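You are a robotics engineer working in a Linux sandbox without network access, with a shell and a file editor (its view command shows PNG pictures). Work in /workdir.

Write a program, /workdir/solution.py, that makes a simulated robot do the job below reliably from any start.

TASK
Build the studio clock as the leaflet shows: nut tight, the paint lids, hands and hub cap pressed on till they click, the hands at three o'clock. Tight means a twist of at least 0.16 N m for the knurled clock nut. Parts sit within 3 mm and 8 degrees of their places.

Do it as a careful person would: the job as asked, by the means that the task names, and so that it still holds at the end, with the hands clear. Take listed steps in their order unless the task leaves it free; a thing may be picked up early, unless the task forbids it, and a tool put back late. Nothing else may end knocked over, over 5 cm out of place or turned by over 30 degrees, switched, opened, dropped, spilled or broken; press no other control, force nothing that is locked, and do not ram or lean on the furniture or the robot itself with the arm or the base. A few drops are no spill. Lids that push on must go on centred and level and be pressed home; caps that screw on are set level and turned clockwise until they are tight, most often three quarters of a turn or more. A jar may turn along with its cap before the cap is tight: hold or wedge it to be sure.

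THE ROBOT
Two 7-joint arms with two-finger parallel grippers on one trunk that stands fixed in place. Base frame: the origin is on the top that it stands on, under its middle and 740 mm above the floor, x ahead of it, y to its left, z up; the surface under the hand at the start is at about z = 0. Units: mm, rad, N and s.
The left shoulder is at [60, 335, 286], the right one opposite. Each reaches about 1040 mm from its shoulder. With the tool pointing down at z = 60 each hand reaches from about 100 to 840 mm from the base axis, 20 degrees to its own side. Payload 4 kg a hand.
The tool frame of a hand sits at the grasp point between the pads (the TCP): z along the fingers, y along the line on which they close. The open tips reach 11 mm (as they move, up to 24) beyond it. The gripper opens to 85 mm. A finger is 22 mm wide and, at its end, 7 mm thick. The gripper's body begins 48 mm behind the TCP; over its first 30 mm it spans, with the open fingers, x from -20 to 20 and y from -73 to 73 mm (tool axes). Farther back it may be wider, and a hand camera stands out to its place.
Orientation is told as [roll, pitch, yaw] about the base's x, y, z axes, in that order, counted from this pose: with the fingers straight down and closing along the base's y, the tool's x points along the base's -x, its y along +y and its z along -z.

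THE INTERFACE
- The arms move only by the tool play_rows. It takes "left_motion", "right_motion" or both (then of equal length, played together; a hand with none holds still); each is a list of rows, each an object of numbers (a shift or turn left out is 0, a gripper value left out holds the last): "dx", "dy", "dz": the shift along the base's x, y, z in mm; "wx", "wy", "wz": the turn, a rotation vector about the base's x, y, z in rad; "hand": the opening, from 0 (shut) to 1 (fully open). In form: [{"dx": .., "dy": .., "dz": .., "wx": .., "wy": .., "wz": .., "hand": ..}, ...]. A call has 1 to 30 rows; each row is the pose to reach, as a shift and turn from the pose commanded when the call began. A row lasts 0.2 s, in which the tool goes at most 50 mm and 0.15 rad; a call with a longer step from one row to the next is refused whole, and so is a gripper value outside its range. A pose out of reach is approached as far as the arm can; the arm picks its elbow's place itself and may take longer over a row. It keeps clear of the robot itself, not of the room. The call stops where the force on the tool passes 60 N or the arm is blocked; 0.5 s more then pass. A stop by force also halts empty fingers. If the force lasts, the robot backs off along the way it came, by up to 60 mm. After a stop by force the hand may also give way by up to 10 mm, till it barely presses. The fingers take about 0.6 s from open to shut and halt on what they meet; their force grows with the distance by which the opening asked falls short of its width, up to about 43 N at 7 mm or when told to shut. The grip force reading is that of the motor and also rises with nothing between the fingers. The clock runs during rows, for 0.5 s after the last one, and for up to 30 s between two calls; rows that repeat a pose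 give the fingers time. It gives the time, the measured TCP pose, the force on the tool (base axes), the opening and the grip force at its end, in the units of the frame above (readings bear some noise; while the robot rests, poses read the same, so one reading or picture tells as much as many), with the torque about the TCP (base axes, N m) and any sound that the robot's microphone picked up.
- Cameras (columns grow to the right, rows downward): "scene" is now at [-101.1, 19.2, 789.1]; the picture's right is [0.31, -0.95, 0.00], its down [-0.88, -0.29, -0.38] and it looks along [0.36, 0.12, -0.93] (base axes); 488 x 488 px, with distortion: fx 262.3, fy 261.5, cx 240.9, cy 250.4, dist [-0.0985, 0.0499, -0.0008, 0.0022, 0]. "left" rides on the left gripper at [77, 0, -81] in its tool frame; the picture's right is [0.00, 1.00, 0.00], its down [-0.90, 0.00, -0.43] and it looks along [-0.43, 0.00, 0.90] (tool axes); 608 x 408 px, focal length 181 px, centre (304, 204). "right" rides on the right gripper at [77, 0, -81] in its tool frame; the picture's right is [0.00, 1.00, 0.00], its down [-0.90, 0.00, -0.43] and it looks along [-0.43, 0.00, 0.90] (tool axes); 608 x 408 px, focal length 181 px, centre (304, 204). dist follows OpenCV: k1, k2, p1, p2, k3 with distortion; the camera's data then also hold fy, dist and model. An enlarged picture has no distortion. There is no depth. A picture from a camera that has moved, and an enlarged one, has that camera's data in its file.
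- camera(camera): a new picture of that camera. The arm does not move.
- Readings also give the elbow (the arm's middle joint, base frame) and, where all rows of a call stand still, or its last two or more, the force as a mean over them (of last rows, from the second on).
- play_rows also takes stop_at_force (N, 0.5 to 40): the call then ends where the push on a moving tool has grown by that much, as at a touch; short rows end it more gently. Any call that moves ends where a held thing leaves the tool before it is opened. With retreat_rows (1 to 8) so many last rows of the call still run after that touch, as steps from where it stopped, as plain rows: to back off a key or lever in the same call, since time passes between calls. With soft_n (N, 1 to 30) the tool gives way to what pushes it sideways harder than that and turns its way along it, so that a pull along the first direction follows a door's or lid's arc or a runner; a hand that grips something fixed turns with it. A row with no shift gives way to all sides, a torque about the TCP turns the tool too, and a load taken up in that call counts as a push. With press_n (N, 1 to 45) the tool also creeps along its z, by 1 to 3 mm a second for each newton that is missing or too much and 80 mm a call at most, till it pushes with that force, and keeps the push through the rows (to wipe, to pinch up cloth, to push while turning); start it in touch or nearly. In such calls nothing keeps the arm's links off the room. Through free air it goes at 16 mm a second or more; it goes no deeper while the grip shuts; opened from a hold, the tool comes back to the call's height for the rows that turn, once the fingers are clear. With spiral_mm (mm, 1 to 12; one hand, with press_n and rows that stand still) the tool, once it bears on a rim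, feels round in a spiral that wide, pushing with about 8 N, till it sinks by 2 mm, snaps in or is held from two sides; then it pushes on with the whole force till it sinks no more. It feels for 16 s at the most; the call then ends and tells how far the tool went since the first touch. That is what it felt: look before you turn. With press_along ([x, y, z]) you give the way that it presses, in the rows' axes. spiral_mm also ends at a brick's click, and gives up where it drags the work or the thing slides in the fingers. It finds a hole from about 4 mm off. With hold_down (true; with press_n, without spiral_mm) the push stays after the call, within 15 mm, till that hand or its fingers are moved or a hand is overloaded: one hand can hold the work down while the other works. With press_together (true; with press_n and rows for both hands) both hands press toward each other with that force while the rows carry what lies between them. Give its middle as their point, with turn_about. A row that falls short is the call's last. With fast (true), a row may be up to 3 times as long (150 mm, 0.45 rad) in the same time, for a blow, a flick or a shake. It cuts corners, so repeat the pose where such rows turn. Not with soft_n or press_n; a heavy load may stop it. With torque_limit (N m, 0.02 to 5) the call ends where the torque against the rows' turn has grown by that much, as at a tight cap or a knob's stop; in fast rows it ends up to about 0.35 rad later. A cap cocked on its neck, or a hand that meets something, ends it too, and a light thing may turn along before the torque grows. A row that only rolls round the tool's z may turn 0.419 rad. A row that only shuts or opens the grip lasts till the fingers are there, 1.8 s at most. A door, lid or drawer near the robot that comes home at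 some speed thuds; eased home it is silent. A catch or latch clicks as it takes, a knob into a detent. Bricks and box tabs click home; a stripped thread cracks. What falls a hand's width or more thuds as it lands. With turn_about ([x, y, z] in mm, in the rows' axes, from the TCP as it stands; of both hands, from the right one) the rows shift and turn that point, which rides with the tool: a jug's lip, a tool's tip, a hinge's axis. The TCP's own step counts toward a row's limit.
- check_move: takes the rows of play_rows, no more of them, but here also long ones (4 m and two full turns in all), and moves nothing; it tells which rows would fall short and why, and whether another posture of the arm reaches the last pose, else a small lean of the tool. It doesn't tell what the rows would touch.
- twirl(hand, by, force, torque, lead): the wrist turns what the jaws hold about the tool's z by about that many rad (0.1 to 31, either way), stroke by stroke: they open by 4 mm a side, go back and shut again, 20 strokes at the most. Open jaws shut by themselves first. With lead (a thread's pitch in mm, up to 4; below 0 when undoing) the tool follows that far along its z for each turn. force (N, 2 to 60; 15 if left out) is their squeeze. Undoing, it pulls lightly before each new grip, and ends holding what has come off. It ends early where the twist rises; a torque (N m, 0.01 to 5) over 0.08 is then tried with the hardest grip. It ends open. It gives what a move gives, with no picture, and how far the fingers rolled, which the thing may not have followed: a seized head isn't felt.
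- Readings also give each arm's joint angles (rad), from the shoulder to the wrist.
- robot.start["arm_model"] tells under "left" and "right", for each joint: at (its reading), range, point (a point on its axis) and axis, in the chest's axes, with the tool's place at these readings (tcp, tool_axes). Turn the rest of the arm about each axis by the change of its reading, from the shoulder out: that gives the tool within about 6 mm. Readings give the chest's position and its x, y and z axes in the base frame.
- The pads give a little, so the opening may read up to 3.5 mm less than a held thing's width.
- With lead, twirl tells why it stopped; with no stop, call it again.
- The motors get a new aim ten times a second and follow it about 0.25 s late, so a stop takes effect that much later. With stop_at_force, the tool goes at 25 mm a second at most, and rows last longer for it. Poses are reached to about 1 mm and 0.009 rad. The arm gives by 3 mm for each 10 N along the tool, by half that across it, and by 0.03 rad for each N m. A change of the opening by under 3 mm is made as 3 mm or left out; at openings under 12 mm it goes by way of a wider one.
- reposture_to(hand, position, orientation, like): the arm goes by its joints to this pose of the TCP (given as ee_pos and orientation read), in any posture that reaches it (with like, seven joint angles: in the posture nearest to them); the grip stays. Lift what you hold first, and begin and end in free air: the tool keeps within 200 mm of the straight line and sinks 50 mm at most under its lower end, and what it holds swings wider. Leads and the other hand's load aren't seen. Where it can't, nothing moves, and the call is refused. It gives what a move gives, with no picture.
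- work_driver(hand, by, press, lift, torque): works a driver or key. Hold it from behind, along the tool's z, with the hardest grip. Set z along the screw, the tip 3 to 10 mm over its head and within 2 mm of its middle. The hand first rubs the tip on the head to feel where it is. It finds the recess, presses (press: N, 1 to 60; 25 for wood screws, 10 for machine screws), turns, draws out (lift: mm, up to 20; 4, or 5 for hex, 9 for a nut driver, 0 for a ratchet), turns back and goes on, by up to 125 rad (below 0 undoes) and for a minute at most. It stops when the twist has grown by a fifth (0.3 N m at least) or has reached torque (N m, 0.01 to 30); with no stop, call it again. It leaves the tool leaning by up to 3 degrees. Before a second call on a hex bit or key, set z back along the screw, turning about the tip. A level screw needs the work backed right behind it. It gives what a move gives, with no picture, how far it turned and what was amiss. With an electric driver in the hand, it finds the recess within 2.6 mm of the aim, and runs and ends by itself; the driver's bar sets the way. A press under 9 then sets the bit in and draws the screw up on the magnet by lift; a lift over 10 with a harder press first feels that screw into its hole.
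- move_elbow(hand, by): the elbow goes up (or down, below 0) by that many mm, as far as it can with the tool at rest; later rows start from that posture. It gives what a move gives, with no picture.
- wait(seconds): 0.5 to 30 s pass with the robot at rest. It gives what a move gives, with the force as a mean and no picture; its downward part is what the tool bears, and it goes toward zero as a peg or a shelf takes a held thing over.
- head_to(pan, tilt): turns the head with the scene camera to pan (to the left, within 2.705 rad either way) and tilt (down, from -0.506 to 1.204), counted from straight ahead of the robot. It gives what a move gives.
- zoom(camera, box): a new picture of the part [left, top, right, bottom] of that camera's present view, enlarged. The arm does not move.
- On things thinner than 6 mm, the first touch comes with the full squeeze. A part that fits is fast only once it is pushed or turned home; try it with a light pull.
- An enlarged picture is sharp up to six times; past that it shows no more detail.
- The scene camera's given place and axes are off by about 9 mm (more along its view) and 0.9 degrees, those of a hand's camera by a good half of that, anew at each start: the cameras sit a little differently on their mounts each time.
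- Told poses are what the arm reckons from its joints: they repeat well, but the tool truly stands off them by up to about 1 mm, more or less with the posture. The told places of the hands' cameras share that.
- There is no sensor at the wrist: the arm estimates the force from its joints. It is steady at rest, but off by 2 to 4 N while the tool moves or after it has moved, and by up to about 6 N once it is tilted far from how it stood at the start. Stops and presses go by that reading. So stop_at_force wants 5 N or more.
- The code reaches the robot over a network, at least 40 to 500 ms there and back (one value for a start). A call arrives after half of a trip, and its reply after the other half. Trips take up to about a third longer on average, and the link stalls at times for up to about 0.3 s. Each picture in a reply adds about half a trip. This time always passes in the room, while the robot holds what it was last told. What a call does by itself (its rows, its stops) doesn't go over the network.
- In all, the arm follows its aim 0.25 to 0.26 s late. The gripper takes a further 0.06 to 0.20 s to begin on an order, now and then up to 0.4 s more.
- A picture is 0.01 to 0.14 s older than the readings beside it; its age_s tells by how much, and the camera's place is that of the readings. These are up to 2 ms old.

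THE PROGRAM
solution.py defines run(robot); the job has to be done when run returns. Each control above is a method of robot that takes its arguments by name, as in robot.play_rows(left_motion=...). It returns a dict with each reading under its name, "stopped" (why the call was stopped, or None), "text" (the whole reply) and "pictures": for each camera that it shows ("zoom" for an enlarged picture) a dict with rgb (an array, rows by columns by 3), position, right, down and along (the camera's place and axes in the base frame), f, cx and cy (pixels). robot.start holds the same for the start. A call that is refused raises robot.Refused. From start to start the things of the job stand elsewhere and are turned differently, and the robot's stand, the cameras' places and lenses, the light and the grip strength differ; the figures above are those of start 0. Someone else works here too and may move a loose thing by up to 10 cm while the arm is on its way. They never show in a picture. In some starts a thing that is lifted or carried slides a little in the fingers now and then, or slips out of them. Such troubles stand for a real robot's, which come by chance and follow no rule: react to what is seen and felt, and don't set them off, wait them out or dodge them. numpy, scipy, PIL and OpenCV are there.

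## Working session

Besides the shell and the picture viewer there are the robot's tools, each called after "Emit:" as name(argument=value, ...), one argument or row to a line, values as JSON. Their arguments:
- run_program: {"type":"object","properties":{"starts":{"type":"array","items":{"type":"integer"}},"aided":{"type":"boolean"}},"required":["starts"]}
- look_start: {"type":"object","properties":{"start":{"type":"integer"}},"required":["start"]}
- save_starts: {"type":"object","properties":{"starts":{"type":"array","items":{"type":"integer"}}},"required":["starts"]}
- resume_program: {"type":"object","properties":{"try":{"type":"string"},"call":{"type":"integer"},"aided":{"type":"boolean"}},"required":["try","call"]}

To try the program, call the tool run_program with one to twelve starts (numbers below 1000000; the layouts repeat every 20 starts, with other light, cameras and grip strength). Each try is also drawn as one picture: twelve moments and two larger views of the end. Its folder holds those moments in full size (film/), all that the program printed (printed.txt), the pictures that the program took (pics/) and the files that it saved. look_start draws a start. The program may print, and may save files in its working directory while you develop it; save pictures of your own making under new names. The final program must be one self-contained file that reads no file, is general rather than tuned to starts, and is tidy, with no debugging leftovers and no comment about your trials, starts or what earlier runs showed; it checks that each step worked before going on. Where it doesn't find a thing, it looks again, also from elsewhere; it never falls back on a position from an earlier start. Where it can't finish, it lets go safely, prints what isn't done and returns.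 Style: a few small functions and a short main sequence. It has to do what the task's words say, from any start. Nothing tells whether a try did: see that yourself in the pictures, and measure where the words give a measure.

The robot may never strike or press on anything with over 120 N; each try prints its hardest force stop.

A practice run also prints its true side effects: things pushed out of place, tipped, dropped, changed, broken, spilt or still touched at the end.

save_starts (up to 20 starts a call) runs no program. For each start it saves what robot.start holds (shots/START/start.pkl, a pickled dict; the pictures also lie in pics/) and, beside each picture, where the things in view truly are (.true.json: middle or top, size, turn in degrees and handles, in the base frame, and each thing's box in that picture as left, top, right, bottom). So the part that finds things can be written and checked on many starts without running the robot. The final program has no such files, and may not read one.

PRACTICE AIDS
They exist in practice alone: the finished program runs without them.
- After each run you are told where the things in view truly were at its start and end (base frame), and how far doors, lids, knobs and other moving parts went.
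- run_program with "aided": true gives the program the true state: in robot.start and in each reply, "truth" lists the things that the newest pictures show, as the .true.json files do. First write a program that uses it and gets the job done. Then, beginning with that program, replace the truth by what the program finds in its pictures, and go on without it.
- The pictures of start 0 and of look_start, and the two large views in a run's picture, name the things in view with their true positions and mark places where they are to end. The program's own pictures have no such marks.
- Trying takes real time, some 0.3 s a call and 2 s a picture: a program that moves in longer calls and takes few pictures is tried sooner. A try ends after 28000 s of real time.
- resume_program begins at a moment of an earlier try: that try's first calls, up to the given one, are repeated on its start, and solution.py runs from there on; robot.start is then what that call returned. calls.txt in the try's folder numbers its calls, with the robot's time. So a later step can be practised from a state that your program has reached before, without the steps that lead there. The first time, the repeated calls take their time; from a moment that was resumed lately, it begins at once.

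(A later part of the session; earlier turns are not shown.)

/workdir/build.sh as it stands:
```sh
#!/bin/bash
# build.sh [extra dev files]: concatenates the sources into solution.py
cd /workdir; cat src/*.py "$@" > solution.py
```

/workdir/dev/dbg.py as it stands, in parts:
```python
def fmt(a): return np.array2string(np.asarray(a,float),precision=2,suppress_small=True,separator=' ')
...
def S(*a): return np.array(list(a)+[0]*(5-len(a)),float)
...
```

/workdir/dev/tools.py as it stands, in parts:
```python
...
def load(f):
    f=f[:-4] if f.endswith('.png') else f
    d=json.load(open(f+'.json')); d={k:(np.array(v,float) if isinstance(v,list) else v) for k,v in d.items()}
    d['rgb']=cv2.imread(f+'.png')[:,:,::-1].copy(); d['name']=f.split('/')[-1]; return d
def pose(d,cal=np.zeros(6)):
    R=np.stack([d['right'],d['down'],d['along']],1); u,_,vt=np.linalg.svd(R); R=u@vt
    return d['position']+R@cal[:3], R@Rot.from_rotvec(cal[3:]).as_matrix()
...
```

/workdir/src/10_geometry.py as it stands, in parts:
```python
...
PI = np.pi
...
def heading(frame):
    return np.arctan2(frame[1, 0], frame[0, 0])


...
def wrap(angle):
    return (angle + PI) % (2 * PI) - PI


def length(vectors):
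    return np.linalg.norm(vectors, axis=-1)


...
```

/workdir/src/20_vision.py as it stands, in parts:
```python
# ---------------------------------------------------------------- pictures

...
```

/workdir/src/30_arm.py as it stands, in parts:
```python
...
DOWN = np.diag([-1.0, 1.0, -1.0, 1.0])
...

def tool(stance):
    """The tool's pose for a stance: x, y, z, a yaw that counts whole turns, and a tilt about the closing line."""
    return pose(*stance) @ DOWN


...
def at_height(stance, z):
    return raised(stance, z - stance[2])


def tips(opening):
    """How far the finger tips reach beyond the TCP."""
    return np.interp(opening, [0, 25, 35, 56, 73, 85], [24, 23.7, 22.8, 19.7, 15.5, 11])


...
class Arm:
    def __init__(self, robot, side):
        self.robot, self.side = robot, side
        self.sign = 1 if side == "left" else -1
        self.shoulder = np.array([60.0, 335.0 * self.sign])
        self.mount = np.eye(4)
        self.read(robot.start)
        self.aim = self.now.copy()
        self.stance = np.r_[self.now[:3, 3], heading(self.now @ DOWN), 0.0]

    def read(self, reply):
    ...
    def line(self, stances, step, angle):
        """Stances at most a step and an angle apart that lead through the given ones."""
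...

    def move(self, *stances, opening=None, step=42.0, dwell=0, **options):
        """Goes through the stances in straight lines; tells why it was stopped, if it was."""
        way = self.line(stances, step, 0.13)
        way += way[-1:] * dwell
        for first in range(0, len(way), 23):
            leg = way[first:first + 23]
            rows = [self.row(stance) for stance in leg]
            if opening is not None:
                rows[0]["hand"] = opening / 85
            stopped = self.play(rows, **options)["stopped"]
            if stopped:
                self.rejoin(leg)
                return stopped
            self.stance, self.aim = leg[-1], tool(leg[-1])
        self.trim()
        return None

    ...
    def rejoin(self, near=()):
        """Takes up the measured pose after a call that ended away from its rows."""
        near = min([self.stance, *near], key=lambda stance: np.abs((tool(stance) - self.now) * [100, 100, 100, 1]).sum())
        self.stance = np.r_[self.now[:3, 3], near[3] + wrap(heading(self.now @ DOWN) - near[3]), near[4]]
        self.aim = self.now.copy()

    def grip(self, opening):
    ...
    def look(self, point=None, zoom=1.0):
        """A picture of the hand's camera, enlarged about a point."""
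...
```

```bash
cd /workdir && for n in 10 12 13 15 18 19 20; do echo "#### e$n"; cat dev/e$n.py; done; ls runs | tail -40; cat shots/0/pics/*scene.true.json | head -60
```

```text
#### e10
def run(robot):
    L,A=arms0(robot); y=-PI
    A.move(S(240,-10,130,y),S(240,-10,68,y),opening=40,dwell=2)
    G=see(A,GASKET,pose(240,-10,16),6,6,tag='gasket')
    A.move(S(*xy(G),35.5,y),dwell=3,step=15); st(A,'down'); A.grip(22); st(A,'grip')
    hold=inhand(A,G)
    A.move(S(*xy(G),130,y),S(269,181,130,y),S(269,181,92,y),dwell=3)
    v=A.look(np.array([269,181,45.]),4); H=A.now@hold
    v.blockers.append(apply(H,GASKET.solids[0]))
    M,s=locate(v,SH,pose(269,181,4,np.radians(41)),5); print('mov',pf(M),s); shot(v,(SH,M))
    A.move(over(A,hold,xy(M),68,y),step=10,dwell=2); st(A,'pin'); v=A.look(np.array([269,181,50.]),6)
    print(A.move(over(A,hold,xy(M),45,y),step=3,stop_at_force=8)); st(A,'low'); A.look(np.array([269,181,30.]),5); truth(robot,'gasket')
    A.grip(36); A.move(raised(A.stance,100)); truth(robot,'gasket','movement','back')
    A.move(S(350,-100,250,-1.5))
    P=pose(350.4,479,30,.298); y=.298+PI
    g=apply(P,[-69.3,0,0])
    L.move(S(*g[:2],200,y),opening=73,dwell=2)
    P=see(L,PALETTE,P,2,8,.1,'palette',rise=3)
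    g=apply(P,[-69.3,0,0]); y=heading(P)+PI
    L.move(S(*g[:2],62,y),dwell=2); P=see(L,PALETTE,P,1,2,.02,'palette',rise=3)
    L.move(S(*g[:2],49.5,y),step=3,stop_at_force=8,dwell=2); st(L,'in'); L.grip(0); st(L,'grip'); hold=np.linalg.inv(L.now)@P
    L.move(S(*g[:2],130,y),dwell=2); P=see(L,PALETTE,L.now@hold,1,3,.03,'held',rise=3,tip=.05); print(pf(L.now@hold))
    hold=np.linalg.inv(L.now)@P
    T=M@pose(z=70)@np.linalg.inv(hold); y2=y+wrap(heading(T@DOWN)-y)
    L.move(S(*xy(T),130,y2),S(*xy(T),92,y2),dwell=3); st(L,'over'); L.look(M[:3,3]+[0,0,60],6)
    for z in (70,60,52,46,38):
        print(L.move(S(*xy(T),z,y2),step=3,stop_at_force=10,dwell=2)); st(L,'pal'); L.look(M[:3,3]+[0,0,40],4)
    truth(robot,'palette','gasket','back','movement')
#### e12
def run(robot):
    L,A=arms0(robot); y=A.stance[3]; p=np.array([268.9,181.3])
    A.move(S(*p,56,y),opening=14,dwell=2); print(A.move(S(*p,40,y),step=2,stop_at_force=22)); st(A,'pushed'); truth(robot,'gasket')
    A.move(S(*p,130,y),opening=30); A.move(S(350,-100,250,-1.5))
    y2=np.radians(41)+PI; g=p+69.3*direction(y2)
    L.move(S(*g,200,y2),S(*p,110,y2),dwell=2)
    v=L.look(np.array([269,181,20.]),2); B,s=locate(v,BACK,pose(269,181,0,.72),5,.1); print('back',pf(B),s)
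    M,s=locate(v,SH,pose(269,181,4),4); print('mov',pf(M),s); shot(v,(SH,M),(BACK,B))
    P=pose(350.4,479,30,.298); y=.298+PI
    g=apply(P,[-69.3,0,0])
    L.move(S(*g[:2],130,y),S(*g[:2],62,y),opening=73,dwell=2); P=see(L,PALETTE,P,1,2,.02,'palette',rise=3)
    L.move(S(*g[:2],49.5,y),step=3,stop_at_force=8,dwell=2); st(L,'in'); L.grip(0); st(L,'grip'); hold=np.linalg.inv(L.now)@P
    L.move(S(*g[:2],130,y),dwell=2)
    T=B@pose(z=70)@np.linalg.inv(hold); y2=y+wrap(heading(T@DOWN)-y)
    L.move(S(*xy(T),130,y2),S(*xy(T),92,y2),dwell=3); st(L,'over'); P=see(L,PALETTE,L.now@hold,1,3,.03,'held',rise=3,tip=.05); print(pf(L.now@hold))
    hold=np.linalg.inv(L.now)@P; T=B@pose(z=70)@np.linalg.inv(hold); y2=y+wrap(heading(T@DOWN)-y)
    for z in (70,58,52,46,42,38):
        s=L.move(S(*xy(T),z,y2),step=3,stop_at_force=12,dwell=2); st(L,'pal'); truth(robot,'palette')
    L.look(M[:3,3]+[0,0,40],4)
    L.grip(73); L.move(raised(L.stance,80)); truth(robot,'palette','gasket','back','movement'); see(L,PALETTE,B@pose(z=22),2,3,.03,'placed',rise=3,tip=.05)
#### e13
def run(robot):
    L,A=arms0(robot); L.stance[3]=wrap(L.stance[3]-3)+3; L.move(S(330,480,250,2.5)); y=-PI
    A.move(S(290,-10,130,y),S(290,-10,68,y),opening=40,dwell=2)
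    G=see(A,WASHER,pose(290,-10,16),6,6,tag='washer')
    A.move(S(*xy(G),36.5,y),dwell=3,step=15); st(A,'down'); A.grip(18); st(A,'grip')
    hold=inhand(A,G); C=pose(269,181,0,np.radians(41.5))
    A.move(S(*xy(G),130,y),S(269,181,130,y),S(269,181,92,y),dwell=3)
    v=A.look(np.array([269,181,45.]),2); H=A.now@hold
    H2,s=locate(v,WASHER,H,2); print('held',pf(H),pf(H2),s)
    v.blockers.append(apply(H,WASHER.solids[0]))
    P,s=locate(v,PALETTE,C@pose(z=22),4,.05,rise=2); print('pal',pf(P),s)
    SH2=Shape([turned((4.9,26),(4.9,37),(3.9,39))]+SHAFT[1:])
    M,s=locate(v,SH2,pose(269,181,4),3); print('mov',pf(M),s); shot(v,(SH2,M),(PALETTE,P))
    A.move(over(A,hold,xy(M),68,y),step=10,dwell=2); st(A,'pin')
    print(A.move(over(A,hold,xy(M),54.5,y),step=3,stop_at_force=10)); st(A,'low'); A.look(np.array([269,181,30.]),5); truth(robot,'washer')
    A.grip(32); A.move(raised(A.stance,80)); truth(robot,'washer')
    A.move(S(331,14,130,y),S(331,14,66,y),opening=40,dwell=2)
    G=see(A,NUT,pose(331,14,8),6,6,tag='nut')
    A.move(S(*xy(G),33.5,y),dwell=3,step=15); st(A,'down'); A.grip(0); st(A,'grip'); hold=inhand(A,G)
    A.move(S(*xy(G),130,y),S(269,181,130,y),S(269,181,97,y),dwell=3)
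    v=A.look(np.array([269,181,45.]),4); H=A.now@hold
    H2,s=locate(v,NUT,H,2); print('held',pf(H),pf(H2),s); shot(v,(NUT,H2))
    A.move(over(A,hold,xy(M),74,y),step=10,dwell=2); st(A,'pin')
    for z in (70,68,66,64,62,60):
        s=A.move(over(A,hold,xy(M),z,y),step=1,stop_at_force=12,dwell=2); st(A,'low'); truth(robot,'nut')
        if s: break
    A.look(np.array([269,181,40.]),5)
#### e15
def roll(A,by,**k):
    n=int(abs(by)/.4)+1; rows=[{'wz':by*(i+1)/n} for i in range(n)]
    r=A.play(rows,**k); A.stance[3]+=by; 
    if r['stopped']: A.rejoin([A.stance-S(0,0,0,by*i/n) for i in range(n+1)])
    else: A.aim=tool(A.stance)
    return r['stopped']
def run(robot):
    L,A=arms0(robot); p=np.array([268.6,181.2])
    A.move(S(*p,63.2,A.stance[3])); roll(A,-.8); A.grip(29); A.move(S(*p,57.5,A.stance[3]),dwell=1)
    for k in range(9):
        roll(A,.6-A.stance[3]); A.grip(19); s=roll(A,-4.5,torque_limit=.3); st(A,f'{k} yaw {A.stance[3]:.2f} t {A.reply["time_s"]}'); truth(robot,'nut','back'); A.grip(29)
        if s: break
    roll(A,.6-A.stance[3]); A.grip(0); st(A,'gripped')
    for k in range(8):
        roll(A,-.1); A.read(robot.wait(seconds=.5)); st(A,f'{A.stance[3]:.2f}'); truth(robot,'nut','back')
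#### e18
def run(robot):
    L,A=arms0(robot); A.stance[3]=wrap(A.stance[3]+2)-2; A.move(raised(A.stance,80)); C=pose(269,181,22,np.radians(42))
    for nm,p,h in (('pink',(365,-90),3),('red',(356,-208),2)):
        y=-1.5; A.move(S(*p,130,y),S(*p,62,y),opening=40,dwell=2)
        G=see(A,LID,pose(*p,0),6,6,tag=nm)
        A.move(S(*xy(G),33,y),dwell=3,step=15); A.grip(0); short(A,'grip'); hold=inhand(A,G)
        w=apply(C,[*WELLS[h],0]); y=np.radians(42)+PI/2-h*PI/6-PI/2
        A.move(S(*p,130,-1.5),S(*w[:2],130,y),S(*w[:2],85,y),dwell=3)
        v=A.look(w+[0,0,20],2); H=A.now@hold; H2,s=locate(v,LID,H,2); print('held',pf(H),pf(H2),s)
        v.blockers.append(apply(H,LID.solids[0])); C,s=locate(v,PALETTE,C,4,.05,rise=2,tip=.01); print('pal',pf(C),s); shot(v,(PALETTE,C),(LID,H2))
        w=apply(C,[*WELLS[h],0])
        if h==3:
            for z in (66,62,60,58,57,56,55,54,53,52,50,48,46):
                s=A.move(over(A,hold,w,z,y),step=2,dwell=2); short(A,z)
                if 'click' in A.reply['text'].split('truth')[0] or A.force[2]>35: break
        else:
            A.move(over(A,hold,w,66,y),dwell=2); A.move(over(A,hold,w,45,y),step=1.5,stop_at_force=35); short(A,'in'); print(list(A.reply))
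        truth(robot,nm,'palette'); A.look(w+[0,0,15],5); A.grip(31); A.move(raised(A.stance,70)); truth(robot,nm)
#### e19
def run(robot):
    L,A=arms0(robot); A.stance[3]=wrap(A.stance[3]+2)-2; C=pose(268.85,180.9,21.2,np.radians(42.7)); w=apply(C,[*WELLS[2],0]); y=A.stance[3]
    A.move(S(*w[:2],75,y),opening=0,dwell=3)
    for f in (15,22,30,40):
        A.play([{}]*6,press_n=f); short(A,f)
        if 'heard' in A.reply['text']: break
    A.rejoin(); A.move(raised(A.stance,70)); short(A,'up'); truth(robot,'red','back')
    for nm,sh,p,hy,ty,zs in (('hour',HOUR_HAND,(375.3,-32.8),-2.67,0,(54,44)),('min',MINUTE_HAND,(432,13.2),-1.57,PI/2,(68,53)),('cap',CAP,(487,-100.5),-1.5,-2.5,(68,60))):
        z0=0 if nm=='cap' else 8; y=hy+(PI if nm=='hour' else 0); y=wrap(y+1.6)-1.6
        A.move(S(*p,130,y),S(*p,62+z0,y),opening=32,dwell=2)
        G=see(A,sh,pose(*p,z0,hy),4,6,.1*(nm!='cap'),tag=nm)
        A.move(S(*xy(G),z0+25.7,y),dwell=3,step=15); A.grip(0); short(A,'grip'); hold=inhand(A,G)
        y2=wrap(y+heading(C)+ty-heading(G)+1.6)-1.6; 
        A.move(S(*p,130,y),S(*xy(C),130,y2),S(*xy(C),104,y2),dwell=3)
        v=A.look(C[:3,3]+[0,0,40],3); H=A.now@hold; H2,s=locate(v,sh,H,2,.3*(nm!='cap')); print('held',pf(H),pf(H2),s)
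        v.blockers+=[apply(H2,q) for q in sh.solids]; C,s=locate(v,PALETTE,C,4,.05,rise=2,tip=.01); print('pal',pf(C),s)
        N,s=locate(v,NUT,pose(*xy(C),31.5),2); print('nut',pf(N),s); SH3=Shape(SHAFT[1:] if nm=='hour' else SHAFT[2:]); M,s=locate(v,SH3,pose(*xy(C),4),2); print('shaft',pf(M),s)
        shot(v,(PALETTE,C),(sh,H2),(SH3,M),(NUT,N))
        y2+=wrap(heading(C)+ty-heading(H2))*(nm!='cap')
        A.move(over(A,hold,xy(N),zs[0]+25.7,y2),dwell=3,step=8); short(A,'above'); A.look(C[:3,3]+[0,0,35],6)
        for f in (8,14,20,28):
            A.play([{}]*8,press_n=f); short(A,f)
            if 'heard' in A.reply['text']: break
        A.look(C[:3,3]+[0,0,35],6); A.grip(26); A.rejoin(); A.move(raised(A.stance,50))
    A.look(C[:3,3]+[0,0,35],3); A.move(S(400,0,200,-1.5))
#### e20
def run(robot):
    L,A=arms0(robot)
    for f in (8,14,20,26,32):
        A.play([{}]*10,press_n=f,soft_n=2); short(A,f); print(A.reply['right_orientation'])
        if 'heard' in A.reply['text']: break
    truth(robot,'back')
002_start0
003_start0
004_start0
005_start0
006_start0
007_start0
008_start0
009_start0
010_start0
011_start0
012_start0
013_start0
014_start0
015_start0
016_start0
017_start0
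018_start0
019_start0
020_start0
021_start0
022_start0
023_start0
024_start0
025_start0
026_start0
027_start0
028_start0
029_start0
030_start0
{"time_s": 0.0, "things": [{"name": "clock back", "centre": [269.0, 181.0, 15.0], "size": [201.0, 201.0, 30.0], "yaw": 96.0, "tilt": 0, "foot_top_z": [0.0, 30.0], "box": [199, 203, 258, 257]}, {"name": "clock movement", "centre": [465.0, -249.0, 31.0], "size": [56.0, 67.0, 62.0], "yaw": -164.0, "tilt": 0, "foot_top_z": [0.0, 62.0], "box": [351, 206, 373, 222]}, {"name": "rubber gasket", "centre": [240.0, -10.0, 17.0], "size": [27.0, 27.0, 2.0], "yaw": -90.0, "tilt": 0, "foot_top_z": [16.0, 18.0], "box": [278, 248, 286, 256]}, {"name": "wooden palette", "centre": [317.0, 469.0, 34.0], "size": [288.0, 215.0, 8.0], "yaw": 17.0, "tilt": 0, "foot_top_z": [30.0, 38.0], "box": [127, 161, 188, 229]}, {"name": "brass washer", "centre": [290.0, -10.0, 17.0], "size": [23.0, 23.0, 2.0], "yaw": -90.0, "tilt": 0, "foot_top_z": [16.0, 18.0], "box": [283, 235, 289, 241]}, {"name": "knurled clock nut", "centre": [331.0, 14.0, 13.0], "size": [23.0, 23.0, 10.0], "yaw": 11.0, "tilt": 0, "foot_top_z": [8.0, 18.0], "box": [278, 223, 285, 230]}, {"name": "yellow paint lid", "centre": [146.0, 33.0, 11.0], "size": [23.0, 23.0, 21.0], "yaw": -41.0, "tilt": 0, "foot_top_z": [0.0, 21.0], "box": [257, 270, 265, 279]}, {"name": "orange paint lid", "centre": [179.0, -164.0, 11.0], "size": [23.0, 23.0, 21.0], "yaw": 160.0, "tilt": 0, "foot_top_z": [0.0, 21.0], "box": [320, 279, 330, 287]}, {"name": "red paint lid", "centre": [356.0, -208.0, 11.0], "size": [23.0, 23.0, 21.0], "yaw": 40.0, "tilt": 0, "foot_top_z": [0.0, 21.0], "box": [342, 234, 352, 242]}, {"name": "pink paint lid", "centre": [365.0, -90.0, 11.0], "size": [23.0, 23.0, 21.0], "yaw": -104.0, "tilt":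 0, "foot_top_z": [0.0, 21.0], "box": [309, 223, 317, 231]}, {"name": "purple paint lid", "centre": [206.0, -248.0, 11.0], "size": [23.0, 23.0, 21.0], "yaw": -165.0, "tilt": 0, "foot_top_z": [0.0, 21.0], "box": [348, 279, 357, 287]}, {"name": "blue paint lid", "centre": [347.0, -157.0, 11.0], "size": [23.0, 23.0, 21.0], "yaw": -76.0, "tilt": 0, "foot_top_z": [0.0, 21.0], "box": [327, 232, 336, 240]}, {"name": "teal paint lid", "centre": [191.0, 27.0, 11.0], "size": [23.0, 23.0, 21.0], "yaw": -101.0, "tilt": 0, "foot_top_z": [0.0, 21.0], "box": [264, 258, 270, 267]}, {"name": "green paint lid", "centre": [416.0, -96.0, 11.0], "size": [23.0, 23.0, 21.0], "yaw": -118.0, "tilt": 0, "foot_top_z": [0.0, 21.0], "box": [314, 211, 322, 219]}, {"name": "brown paint lid", "centre": [217.0, -116.0, 11.0], "size": [23.0, 23.0, 21.0], "yaw": -62.0, "tilt": 0, "foot_top_z": [0.0, 21.0], "box": [308, 263, 317, 272]}, {"name": "black paint lid", "centre": [417.0, -161.0, 11.0], "size": [23.0, 23.0, 21.0], "yaw": -83.0, "tilt": 0, "foot_top_z": [0.0, 21.0], "box": [332, 215, 340, 223]}]}
```

View /workdir/start0/pics/000_scene.png

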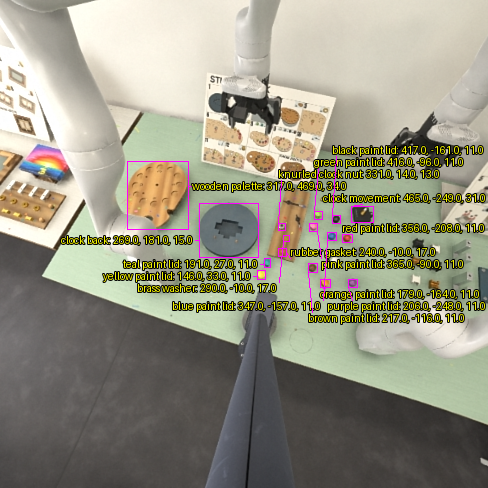

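```bash
cd /workdir && cat tmp/mont.py; ls shots/1/pics; python3 - <<'E'
import cv2,numpy as np,glob,pickle
ims=[]
for n in range(20):
    d=pickle.load(open(f'shots/{n}/start.pkl','rb'))
    im=np.array(d['pictures']['scene']['rgb'])[60:400,:,::-1].copy()
    cv2.putText(im,str(n),(5,25),0,.8,(0,0,255),2); ims.append(im)
M=np.vstack([np.hstack(ims[i:i+4]) for i in range(0,20,4)]); cv2.imwrite('tmp/m.png',M); print(M.shape); print([k for k in d]); print({k:v for k,v in d['pictures']['scene'].items() if k!='rgb'})
E
```

```text
import sys, cv2, numpy as np
# usage: mont.py out cols scale files...
out,cols,sc=sys.argv[1],int(sys.argv[2]),float(sys.argv[3])
import os
if os.path.exists(out): os.remove(out)
ims=[]
for f in sys.argv[4:]:
    im=cv2.imread(f)
    im=cv2.resize(im,None,fx=sc,fy=sc,interpolation=cv2.INTER_CUBIC if sc>1 else cv2.INTER_AREA)
    cv2.putText(im,f.split('/')[-1][:-4],(3,14),0,0.45,(0,0,255),1)
    ims.append(im)
H=max(i.shape[0] for i in ims);W=max(i.shape[1] for i in ims)
rows=(len(ims)+cols-1)//cols
M=np.zeros((rows*H,cols*W,3),np.uint8)
for k,i in enumerate(ims):
    M[k//cols*H:k//cols*H+i.shape[0],k%cols*W:k%cols*W+i.shape[1]]=i
cv2.imwrite(out,M)
000_left.json
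000_left.png
000_left.true.json
000_right.json
000_right.png
000_right.true.json
000_scene.json
000_scene.png
000_scene.true.json
(1700, 1952, 3)
['stopped', 'text', 'time_s', 'left_ee_pos', 'left_orientation', 'left_contact_force', 'left_torque', 'left_opening', 'left_finger_force', 'left_joint angles', 'left_elbow', 'right_ee_pos', 'right_orientation', 'right_contact_force', 'right_torque', 'right_opening', 'right_finger_force', 'right_joint angles', 'right_elbow', 'chest position', 'chest axes', 'head pan, tilt', 'pictures', 'arm_model']
{'position': array([-101.5,   19.8,  789. ]), 'right': array([ 0.3191, -0.9477,  0.    ]), 'down': array([-0.8783, -0.2957, -0.3757]), 'along': array([ 0.356 ,  0.1199, -0.9267]), 'f': 212.4, 'cx': 240.9, 'cy': 250.4, 'fy': 211.8, 'dist': array([-0.0985,  0.0499, -0.0008,  0.0022,  0.    ]), 'model': 'radial', 'age_s': 0.056}
```

View /workdir/tmp/m.png

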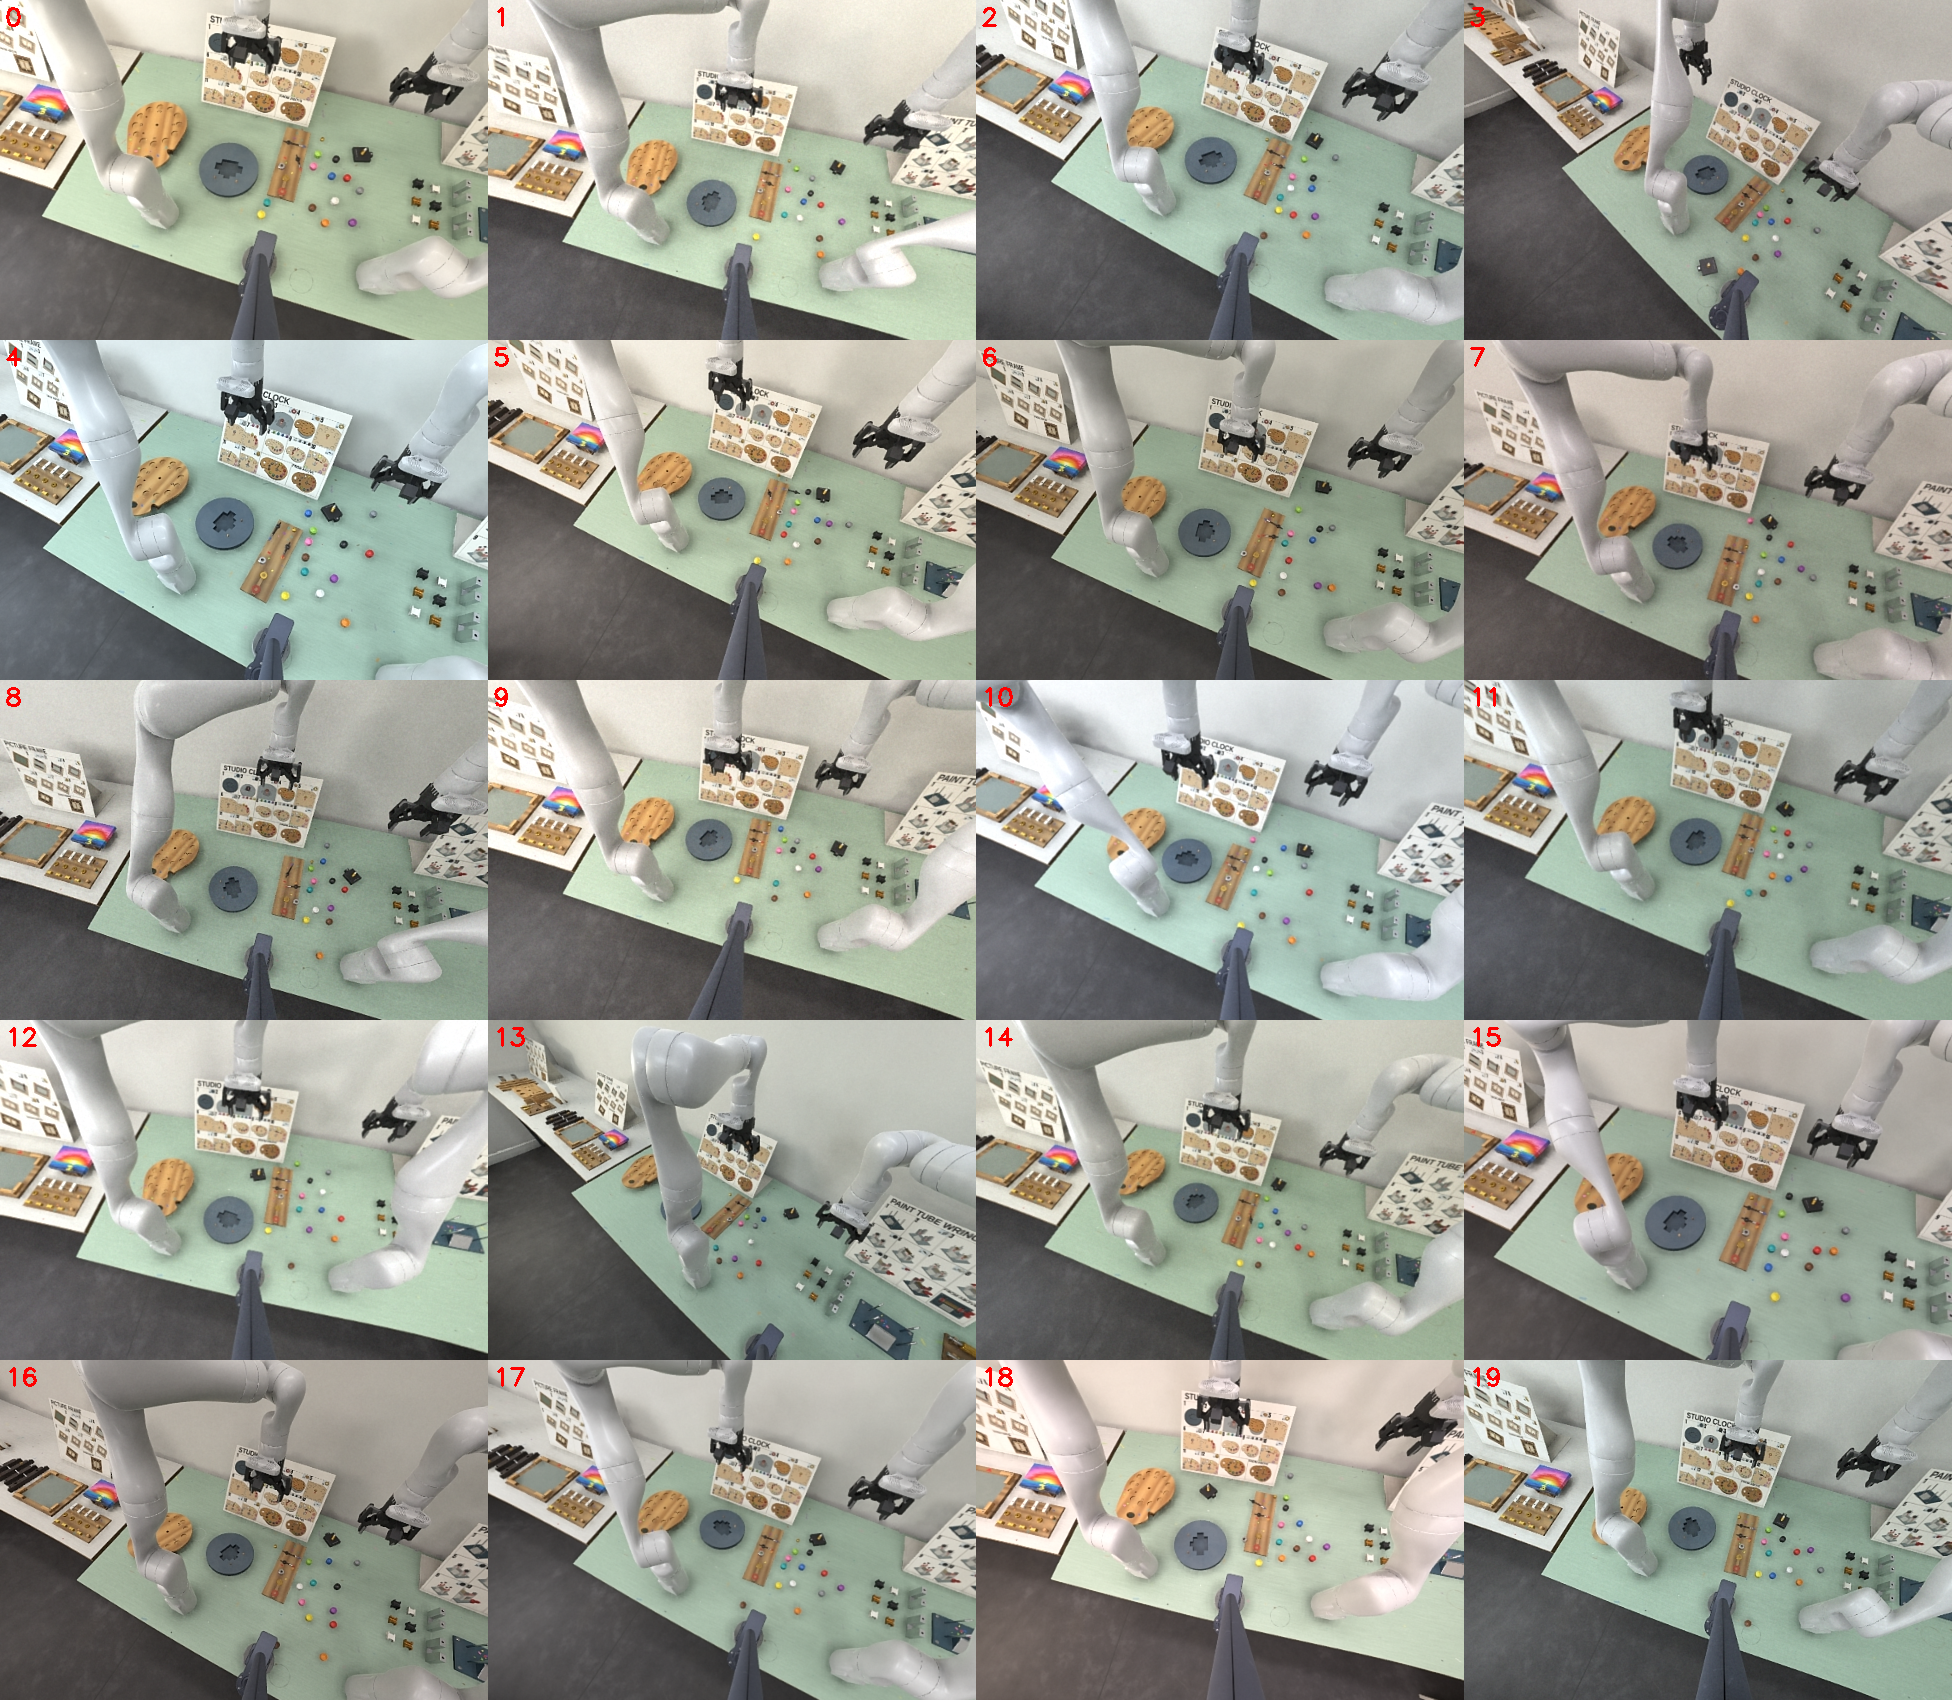

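```bash
cd /workdir && cat $(ls runs/014_start0/pics/*zoom.json | head -1); echo; python3 - <<'E'
import pickle,numpy as np
for n in range(20):
    d=pickle.load(open(f'shots/{n}/start.pkl','rb')); P=d['pictures']
    print(n,[ (round(P[c]['f'],1),P[c]['cx'],P[c]['cy'],np.shape(P[c]['rgb'])[:2],'dist' in P[c]) for c in ('left','right')],d['left_ee_pos'],d['right_ee_pos'],d['left_joint angles'][6],d['right_joint angles'][6],d['head pan, tilt'])
E
```

```text
{"position": [419.2, -61.6, 135.5], "right": [0.4779, 0.8784, -0.0012], "down": [0.7938, -0.4312, 0.4289], "along": [0.3761, -0.2059, -0.9034], "f": 1082.9, "cx": 265.0, "cy": 89.5, "age_s": 0.028}
0 [(180.6, 304.0, 204.0, (408, 608), False), (180.6, 304.0, 204.0, (408, 608), False)] [430.0, 162.4, 305.8] [473.1, -268.3, 267.6] 2.529 2.615 [0.314, 1.183]
1 [(180.6, 304.0, 204.0, (408, 608), False), (180.6, 304.0, 204.0, (408, 608), False)] [444.6, 119.0, 305.1] [424.4, -339.9, 303.6] 2.463 2.349 [0.243, 1.11]
2 [(180.6, 304.0, 204.0, (408, 608), False), (180.6, 304.0, 204.0, (408, 608), False)] [482.1, 250.7, 263.9] [444.4, -117.6, 337.0] 2.618 2.482 [0.482, 1.189]
3 [(180.6, 304.0, 204.0, (408, 608), False), (180.6, 304.0, 204.0, (408, 608), False)] [470.9, 614.7, 297.2] [376.2, 1.5, 244.5] -2.37 2.334 [0.733, 1.051]
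4 [(180.6, 304.0, 204.0, (408, 608), False), (180.6, 304.0, 204.0, (408, 608), False)] [454.8, 297.8, 299.0] [443.0, -123.1, 256.4] 2.571 2.398 [0.471, 1.08]
5 [(180.6, 304.0, 204.0, (408, 608), False), (180.6, 304.0, 204.0, (408, 608), False)] [507.3, 305.1, 296.8] [427.2, -171.1, 332.5] 2.519 2.508 [0.426, 1.18]
6 [(180.6, 304.0, 204.0, (408, 608), False), (180.6, 304.0, 204.0, (408, 608), False)] [431.7, 158.2, 256.3] [496.2, -222.5, 281.3] 2.456 2.466 [0.375, 1.093]
7 [(180.6, 304.0, 204.0, (408, 608), False), (180.6, 304.0, 204.0, (408, 608), False)] [471.7, 269.8, 256.7] [433.2, -153.1, 295.6] 2.55 2.47 [0.372, 1.009]
8 [(180.6, 304.0, 204.0, (408, 608), False), (180.6, 304.0, 204.0, (408, 608), False)] [538.6, 77.3, 307.9] [426.9, -336.7, 328.8] 2.454 2.423 [0.272, 1.065]
9 [(180.6, 304.0, 204.0, (408, 608), False), (180.6, 304.0, 204.0, (408, 608), False)] [430.5, 161.3, 285.7] [509.8, -188.5, 243.9] 2.477 2.468 [0.279, 1.199]
10 [(180.6, 304.0, 204.0, (408, 608), False), (180.6, 304.0, 204.0, (408, 608), False)] [349.3, 298.7, 349.4] [453.6, -76.6, 338.7] 2.234 2.466 [0.401, 1.133]
11 [(180.6, 304.0, 204.0, (408, 608), False), (180.6, 304.0, 204.0, (408, 608), False)] [472.8, 265.9, 305.7] [497.6, -218.5, 253.6] 2.62 2.499 [0.358, 1.201]
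12 [(180.6, 304.0, 204.0, (408, 608), False), (180.6, 304.0, 204.0, (408, 608), False)] [445.6, 111.9, 319.5] [527.6, -350.1, 248.8] 2.45 -2.669 [0.209, 1.145]
13 [(180.6, 304.0, 204.0, (408, 608), False), (180.6, 304.0, 204.0, (408, 608), False)] [404.9, 422.9, 344.5] [376.0, 18.6, 263.6] -2.815 2.306 [0.686, 0.927]
14 [(180.6, 304.0, 204.0, (408, 608), False), (180.6, 304.0, 204.0, (408, 608), False)] [426.1, 171.6, 346.7] [498.3, -217.6, 256.2] 2.576 2.494 [0.335, 1.047]
15 [(180.6, 304.0, 204.0, (408, 608), False), (180.6, 304.0, 204.0, (408, 608), False)] [472.1, 269.1, 265.8] [450.7, -92.6, 290.3] 2.155 2.412 [0.405, 1.014]
16 [(180.6, 304.0, 204.0, (408, 608), False), (180.6, 304.0, 204.0, (408, 608), False)] [419.2, 187.9, 303.1] [427.5, -168.9, 294.2] 2.625 2.484 [0.476, 1.028]
17 [(180.6, 304.0, 204.0, (408, 608), False), (180.6, 304.0, 204.0, (408, 608), False)] [457.0, 294.7, 280.5] [429.9, -162.8, 318.0] 2.471 2.489 [0.464, 1.103]
18 [(180.6, 304.0, 204.0, (408, 608), False), (180.6, 304.0, 204.0, (408, 608), False)] [442.5, 124.6, 314.7] [512.7, -393.1, 290.7] 2.484 -2.555 [0.23, 1.201]
19 [(180.6, 304.0, 204.0, (408, 608), False), (180.6, 304.0, 204.0, (408, 608), False)] [451.2, 87.9, 249.4] [466.9, -278.4, 284.9] 2.416 2.351 [0.325, 1.185]
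```

```bash
cd /workdir
python3 - <<'E'
s=open('src/30_arm.py').read()
s=s.replace('''def tool(stance):
    """The tool's pose for a stance: x, y, z, a yaw that counts whole turns, and a tilt about the closing line."""
    return pose(*stance) @ DOWN
''','''def stance_at(spot, z, yaw, tilt=0.0):
    """A stance: where the shut finger tips end, a yaw that counts whole turns, and a tilt about the closing line."""
    return np.array([spot[0], spot[1], z, yaw, tilt], float)


def tool(stance):
    """The tool's pose in a stance."""
    return pose(z=11 * abs(np.sin(stance[4]))) @ pose(*stance) @ DOWN @ pose(z=-tips(0))
''')
s=s.replace('''        self.aim = self.now.copy()
        self.stance = np.r_[self.now[:3, 3], heading(self.now @ DOWN), 0.0]
''','''        wound = robot.start[side + "_joint angles"][6] < 0
        self.stance = stance_at((0, 0), 0, 2 * PI * self.sign * wound)
        self.rejoin()
''')
s=s.replace('''        self.stance = np.r_[self.now[:3, 3], near[3] + wrap(heading(self.now @ DOWN) - near[3]), near[4]]
        self.aim = self.now.copy()
''','''        self.stance = stance_at((0, 0), 0, near[3] + wrap(heading(self.now @ DOWN) - near[3]), near[4])
        self.stance[:3] = self.now[:3, 3] - tool(self.stance)[:3, 3]
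        self.aim = self.now.copy()
''')
s=s.replace('step=42.0','step=40.0').replace('self.line(stances, step, 0.13)','self.line(stances, step, 0.12)')
open('src/30_arm.py','w').write(s)
E
cat > dev/c1.py <<'E'
import json
def run(robot):
    TR={}
    def note(r):
        for t in r.get('truth',[]): TR[t['name']]=t
    for f in ('camera','zoom'):
        def w(*a,_f=getattr(robot,f),**k):
            r=_f(*a,**k); note(r); return r
        setattr(robot,f,w)
    note(robot.start); L,R=Arm(robot,'left'),Arm(robot,'right'); b=TR['clock back']['centre']; log=[]
    def mv(A,*s,**k):
        r=A.move(*s,**k); e=length(A.now[:3,3]-tool(A.stance)[:3,3]); q=A.reply[A.side+'_joint angles']
        log.append(f"{A.side} {fmt(s[-1])} e{e:.1f} elb{fmt(A.elbow)} q{fmt(q)} {r}")
        if r or e>3: print(log[-1])
    for A in (L,R): mv(A,at_height(A.stance,310))
    mv(R,S(330,min(b[1]-460,-150),310,-PI/2))
    for k,y in enumerate((b[1]+260,b[1]-100,b[1]-460)):
        A=L if y>100 else R
        mv(A,S(330,y,310,A.sign*PI/2),dwell=1); A.look()
        for x in (130,500):
            for dy in (-110,110): A.look(np.array([x,y+dy,0]),2.5)
    mv(R,S(330,-400,310,-PI/2))
    mv(L,S(330,b[1],310,PI/2),S(330,b[1],310,PI),dwell=1); L.look(np.array([620,b[1],120]),2)
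    for A in (L,R):
        d=np.array(b[:2])-A.shoulder; n=length(d); p=A.shoulder+d*np.clip(n,250,690)/n; phi=np.arctan2(d[1],d[0])
        if n>800: continue
        for k in range(5):
            y=phi+A.sign*(.5+k*1.15)
            if k==0: mv(A,S(*p,200,y))
            mv(A,S(*p,65,y),dwell=2); A.look(np.array([*b[:2],20]),2)
        mv(A,at_height(A.stance,200),S(330,A.sign*max(450,A.sign*b[1]+300),310,A.sign*PI/2))
    json.dump(TR,open('truth.json','w')); open('log.txt','w').write('\n'.join(log)); print(len(TR),L.reply['time_s'])
E
./build.sh dev/dbg.py dev/c1.py; python3 -c "import solution"
```

```text
(no output)
```

Emit:
run_program(
  starts=[0,13],
  aided=true,
)

```text
start 0: the program ran to its end; ended at 92 s after 51 calls; force stops 0; side effects: none; picture: runs/031_start0/film.png
truly, at the start (base frame, mm): clock back middle [269.0, 181.0, 15.0], turned 96.0 degrees; clock movement middle [465.0, -249.0, 31.0], turned -164.0 degrees; rubber gasket middle [240.0, -10.0, 17.0], turned -90.0 degrees; wooden palette middle [317.0, 469.0, 34.0], turned 17.0 degrees; brass washer middle [290.0, -10.0, 17.0], turned -90.0 degrees; knurled clock nut middle [331.0, 14.0, 13.0], turned 11.0 degrees; yellow paint lid middle [146.0, 33.0, 11.0], turned -41.0 degrees; orange paint lid middle [179.0, -164.0, 11.0], turned 160.0 degrees; red paint lid middle [356.0, -208.0, 11.0], turned 40.0 degrees; pink paint lid middle [365.0, -90.0, 11.0], turned -104.0 degrees; purple paint lid middle [206.0, -248.0, 11.0], turned -165.0 degrees; blue paint lid middle [347.0, -157.0, 11.0], turned -76.0 degrees; teal paint lid middle [191.0, 27.0, 11.0], turned -101.0 degrees; green paint lid middle [416.0, -96.0, 11.0], turned -118.0 degrees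; brown paint lid middle [217.0, -116.0, 11.0], turned -62.0 degrees; black paint lid middle [417.0, -161.0, 11.0], turned -83.0 degrees
truly, at the end (base frame, mm): clock back middle [269.0, 181.0, 15.0], turned 96.0 degrees; clock movement middle [465.0, -249.0, 31.0], turned -164.0 degrees; rubber gasket middle [240.0, -10.0, 17.0], turned -90.0 degrees; wooden palette middle [317.0, 469.0, 34.0], turned 17.0 degrees; brass washer middle [290.0, -10.0, 17.0], turned -90.0 degrees; knurled clock nut middle [331.0, 14.0, 13.0], turned 11.0 degrees; yellow paint lid middle [146.0, 33.0, 11.0], turned -41.0 degrees; orange paint lid middle [179.0, -164.0, 11.0], turned 160.0 degrees; red paint lid middle [356.0, -208.0, 11.0], turned 40.0 degrees; pink paint lid middle [365.0, -90.0, 11.0], turned -104.0 degrees; purple paint lid middle [206.0, -248.0, 11.0], turned -165.0 degrees; blue paint lid middle [347.0, -157.0, 11.0], turned -76.0 degrees; teal paint lid middle [191.0, 27.0, 11.0], turned -101.0 degrees; green paint lid middle [416.0, -96.0, 11.0], turned -118.0 degrees; brown paint lid middle [217.0, -116.0, 11.0], turned -62.0 degrees; black paint lid middle [417.0, -161.0, 11.0], turned -83.0 degrees
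16 63.2

start 13: the program ran to its end; ended at 61 s after 39 calls; force stops 0; side effects: none; picture: runs/031_start13/film.png
truly, at the start (base frame, mm): clock back middle [249.0, 640.0, 15.0], turned 121.0 degrees; clock movement middle [560.0, 211.0, 31.0], turned 54.0 degrees; rubber gasket middle [240.0, 440.0, 17.0], turned -90.0 degrees; wooden palette middle [283.0, 969.0, 34.0], turned 17.0 degrees; brass washer middle [290.0, 440.0, 17.0], turned -90.0 degrees; knurled clock nut middle [341.0, 410.0, 13.0], turned -82.0 degrees; orange paint lid middle [164.0, 207.0, 11.0], turned 106.0 degrees; red paint lid middle [254.0, 182.0, 11.0], turned -168.0 degrees; pink paint lid middle [360.0, 357.0, 11.0], turned -96.0 degrees; purple paint lid middle [206.0, 269.0, 11.0], turned 118.0 degrees; blue paint lid middle [449.0, 291.0, 11.0], turned 102.0 degrees; teal paint lid middle [193.0, 361.0, 11.0], turned -119.0 degrees; green paint lid middle [408.0, 358.0, 11.0], turned -90.0 degrees; brown paint lid middle [158.0, 311.0, 11.0], turned 24.0 degrees; black paint lid middle [477.0, 344.0, 11.0], turned -78.0 degrees; grey paint lid middle [393.0, 299.0, 11.0], turned -60.0 degrees
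truly, at the end (base frame, mm): clock back middle [249.0, 640.0, 15.0], turned 121.0 degrees; clock movement middle [560.0, 211.0, 31.0], turned 54.0 degrees; rubber gasket middle [240.0, 440.0, 17.0], turned -90.0 degrees; wooden palette middle [283.0, 969.0, 34.0], turned 17.0 degrees; brass washer middle [290.0, 440.0, 17.0], turned -90.0 degrees; knurled clock nut middle [341.0, 410.0, 13.0], turned -82.0 degrees; orange paint lid middle [164.0, 207.0, 11.0], turned 106.0 degrees; red paint lid middle [254.0, 182.0, 11.0], turned -168.0 degrees; pink paint lid middle [360.0, 357.0, 11.0], turned -96.0 degrees; purple paint lid middle [206.0, 269.0, 11.0], turned 118.0 degrees; blue paint lid middle [449.0, 291.0, 11.0], turned 102.0 degrees; teal paint lid middle [193.0, 361.0, 11.0], turned -119.0 degrees; green paint lid middle [408.0, 358.0, 11.0], turned -90.0 degrees; brown paint lid middle [158.0, 311.0, 11.0], turned 24.0 degrees; black paint lid middle [477.0, 344.0, 11.0], turned -78.0 degrees; grey paint lid middle [393.0, 299.0, 11.0], turned -60.0 degrees
left [330.   940.   310.     1.57   0.  ] e21.4 elb[206.  665.9 491.8] q[-1.15  1.05  0.27  0.04 -0.26  2.05  2.45] None
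17 61.2
```

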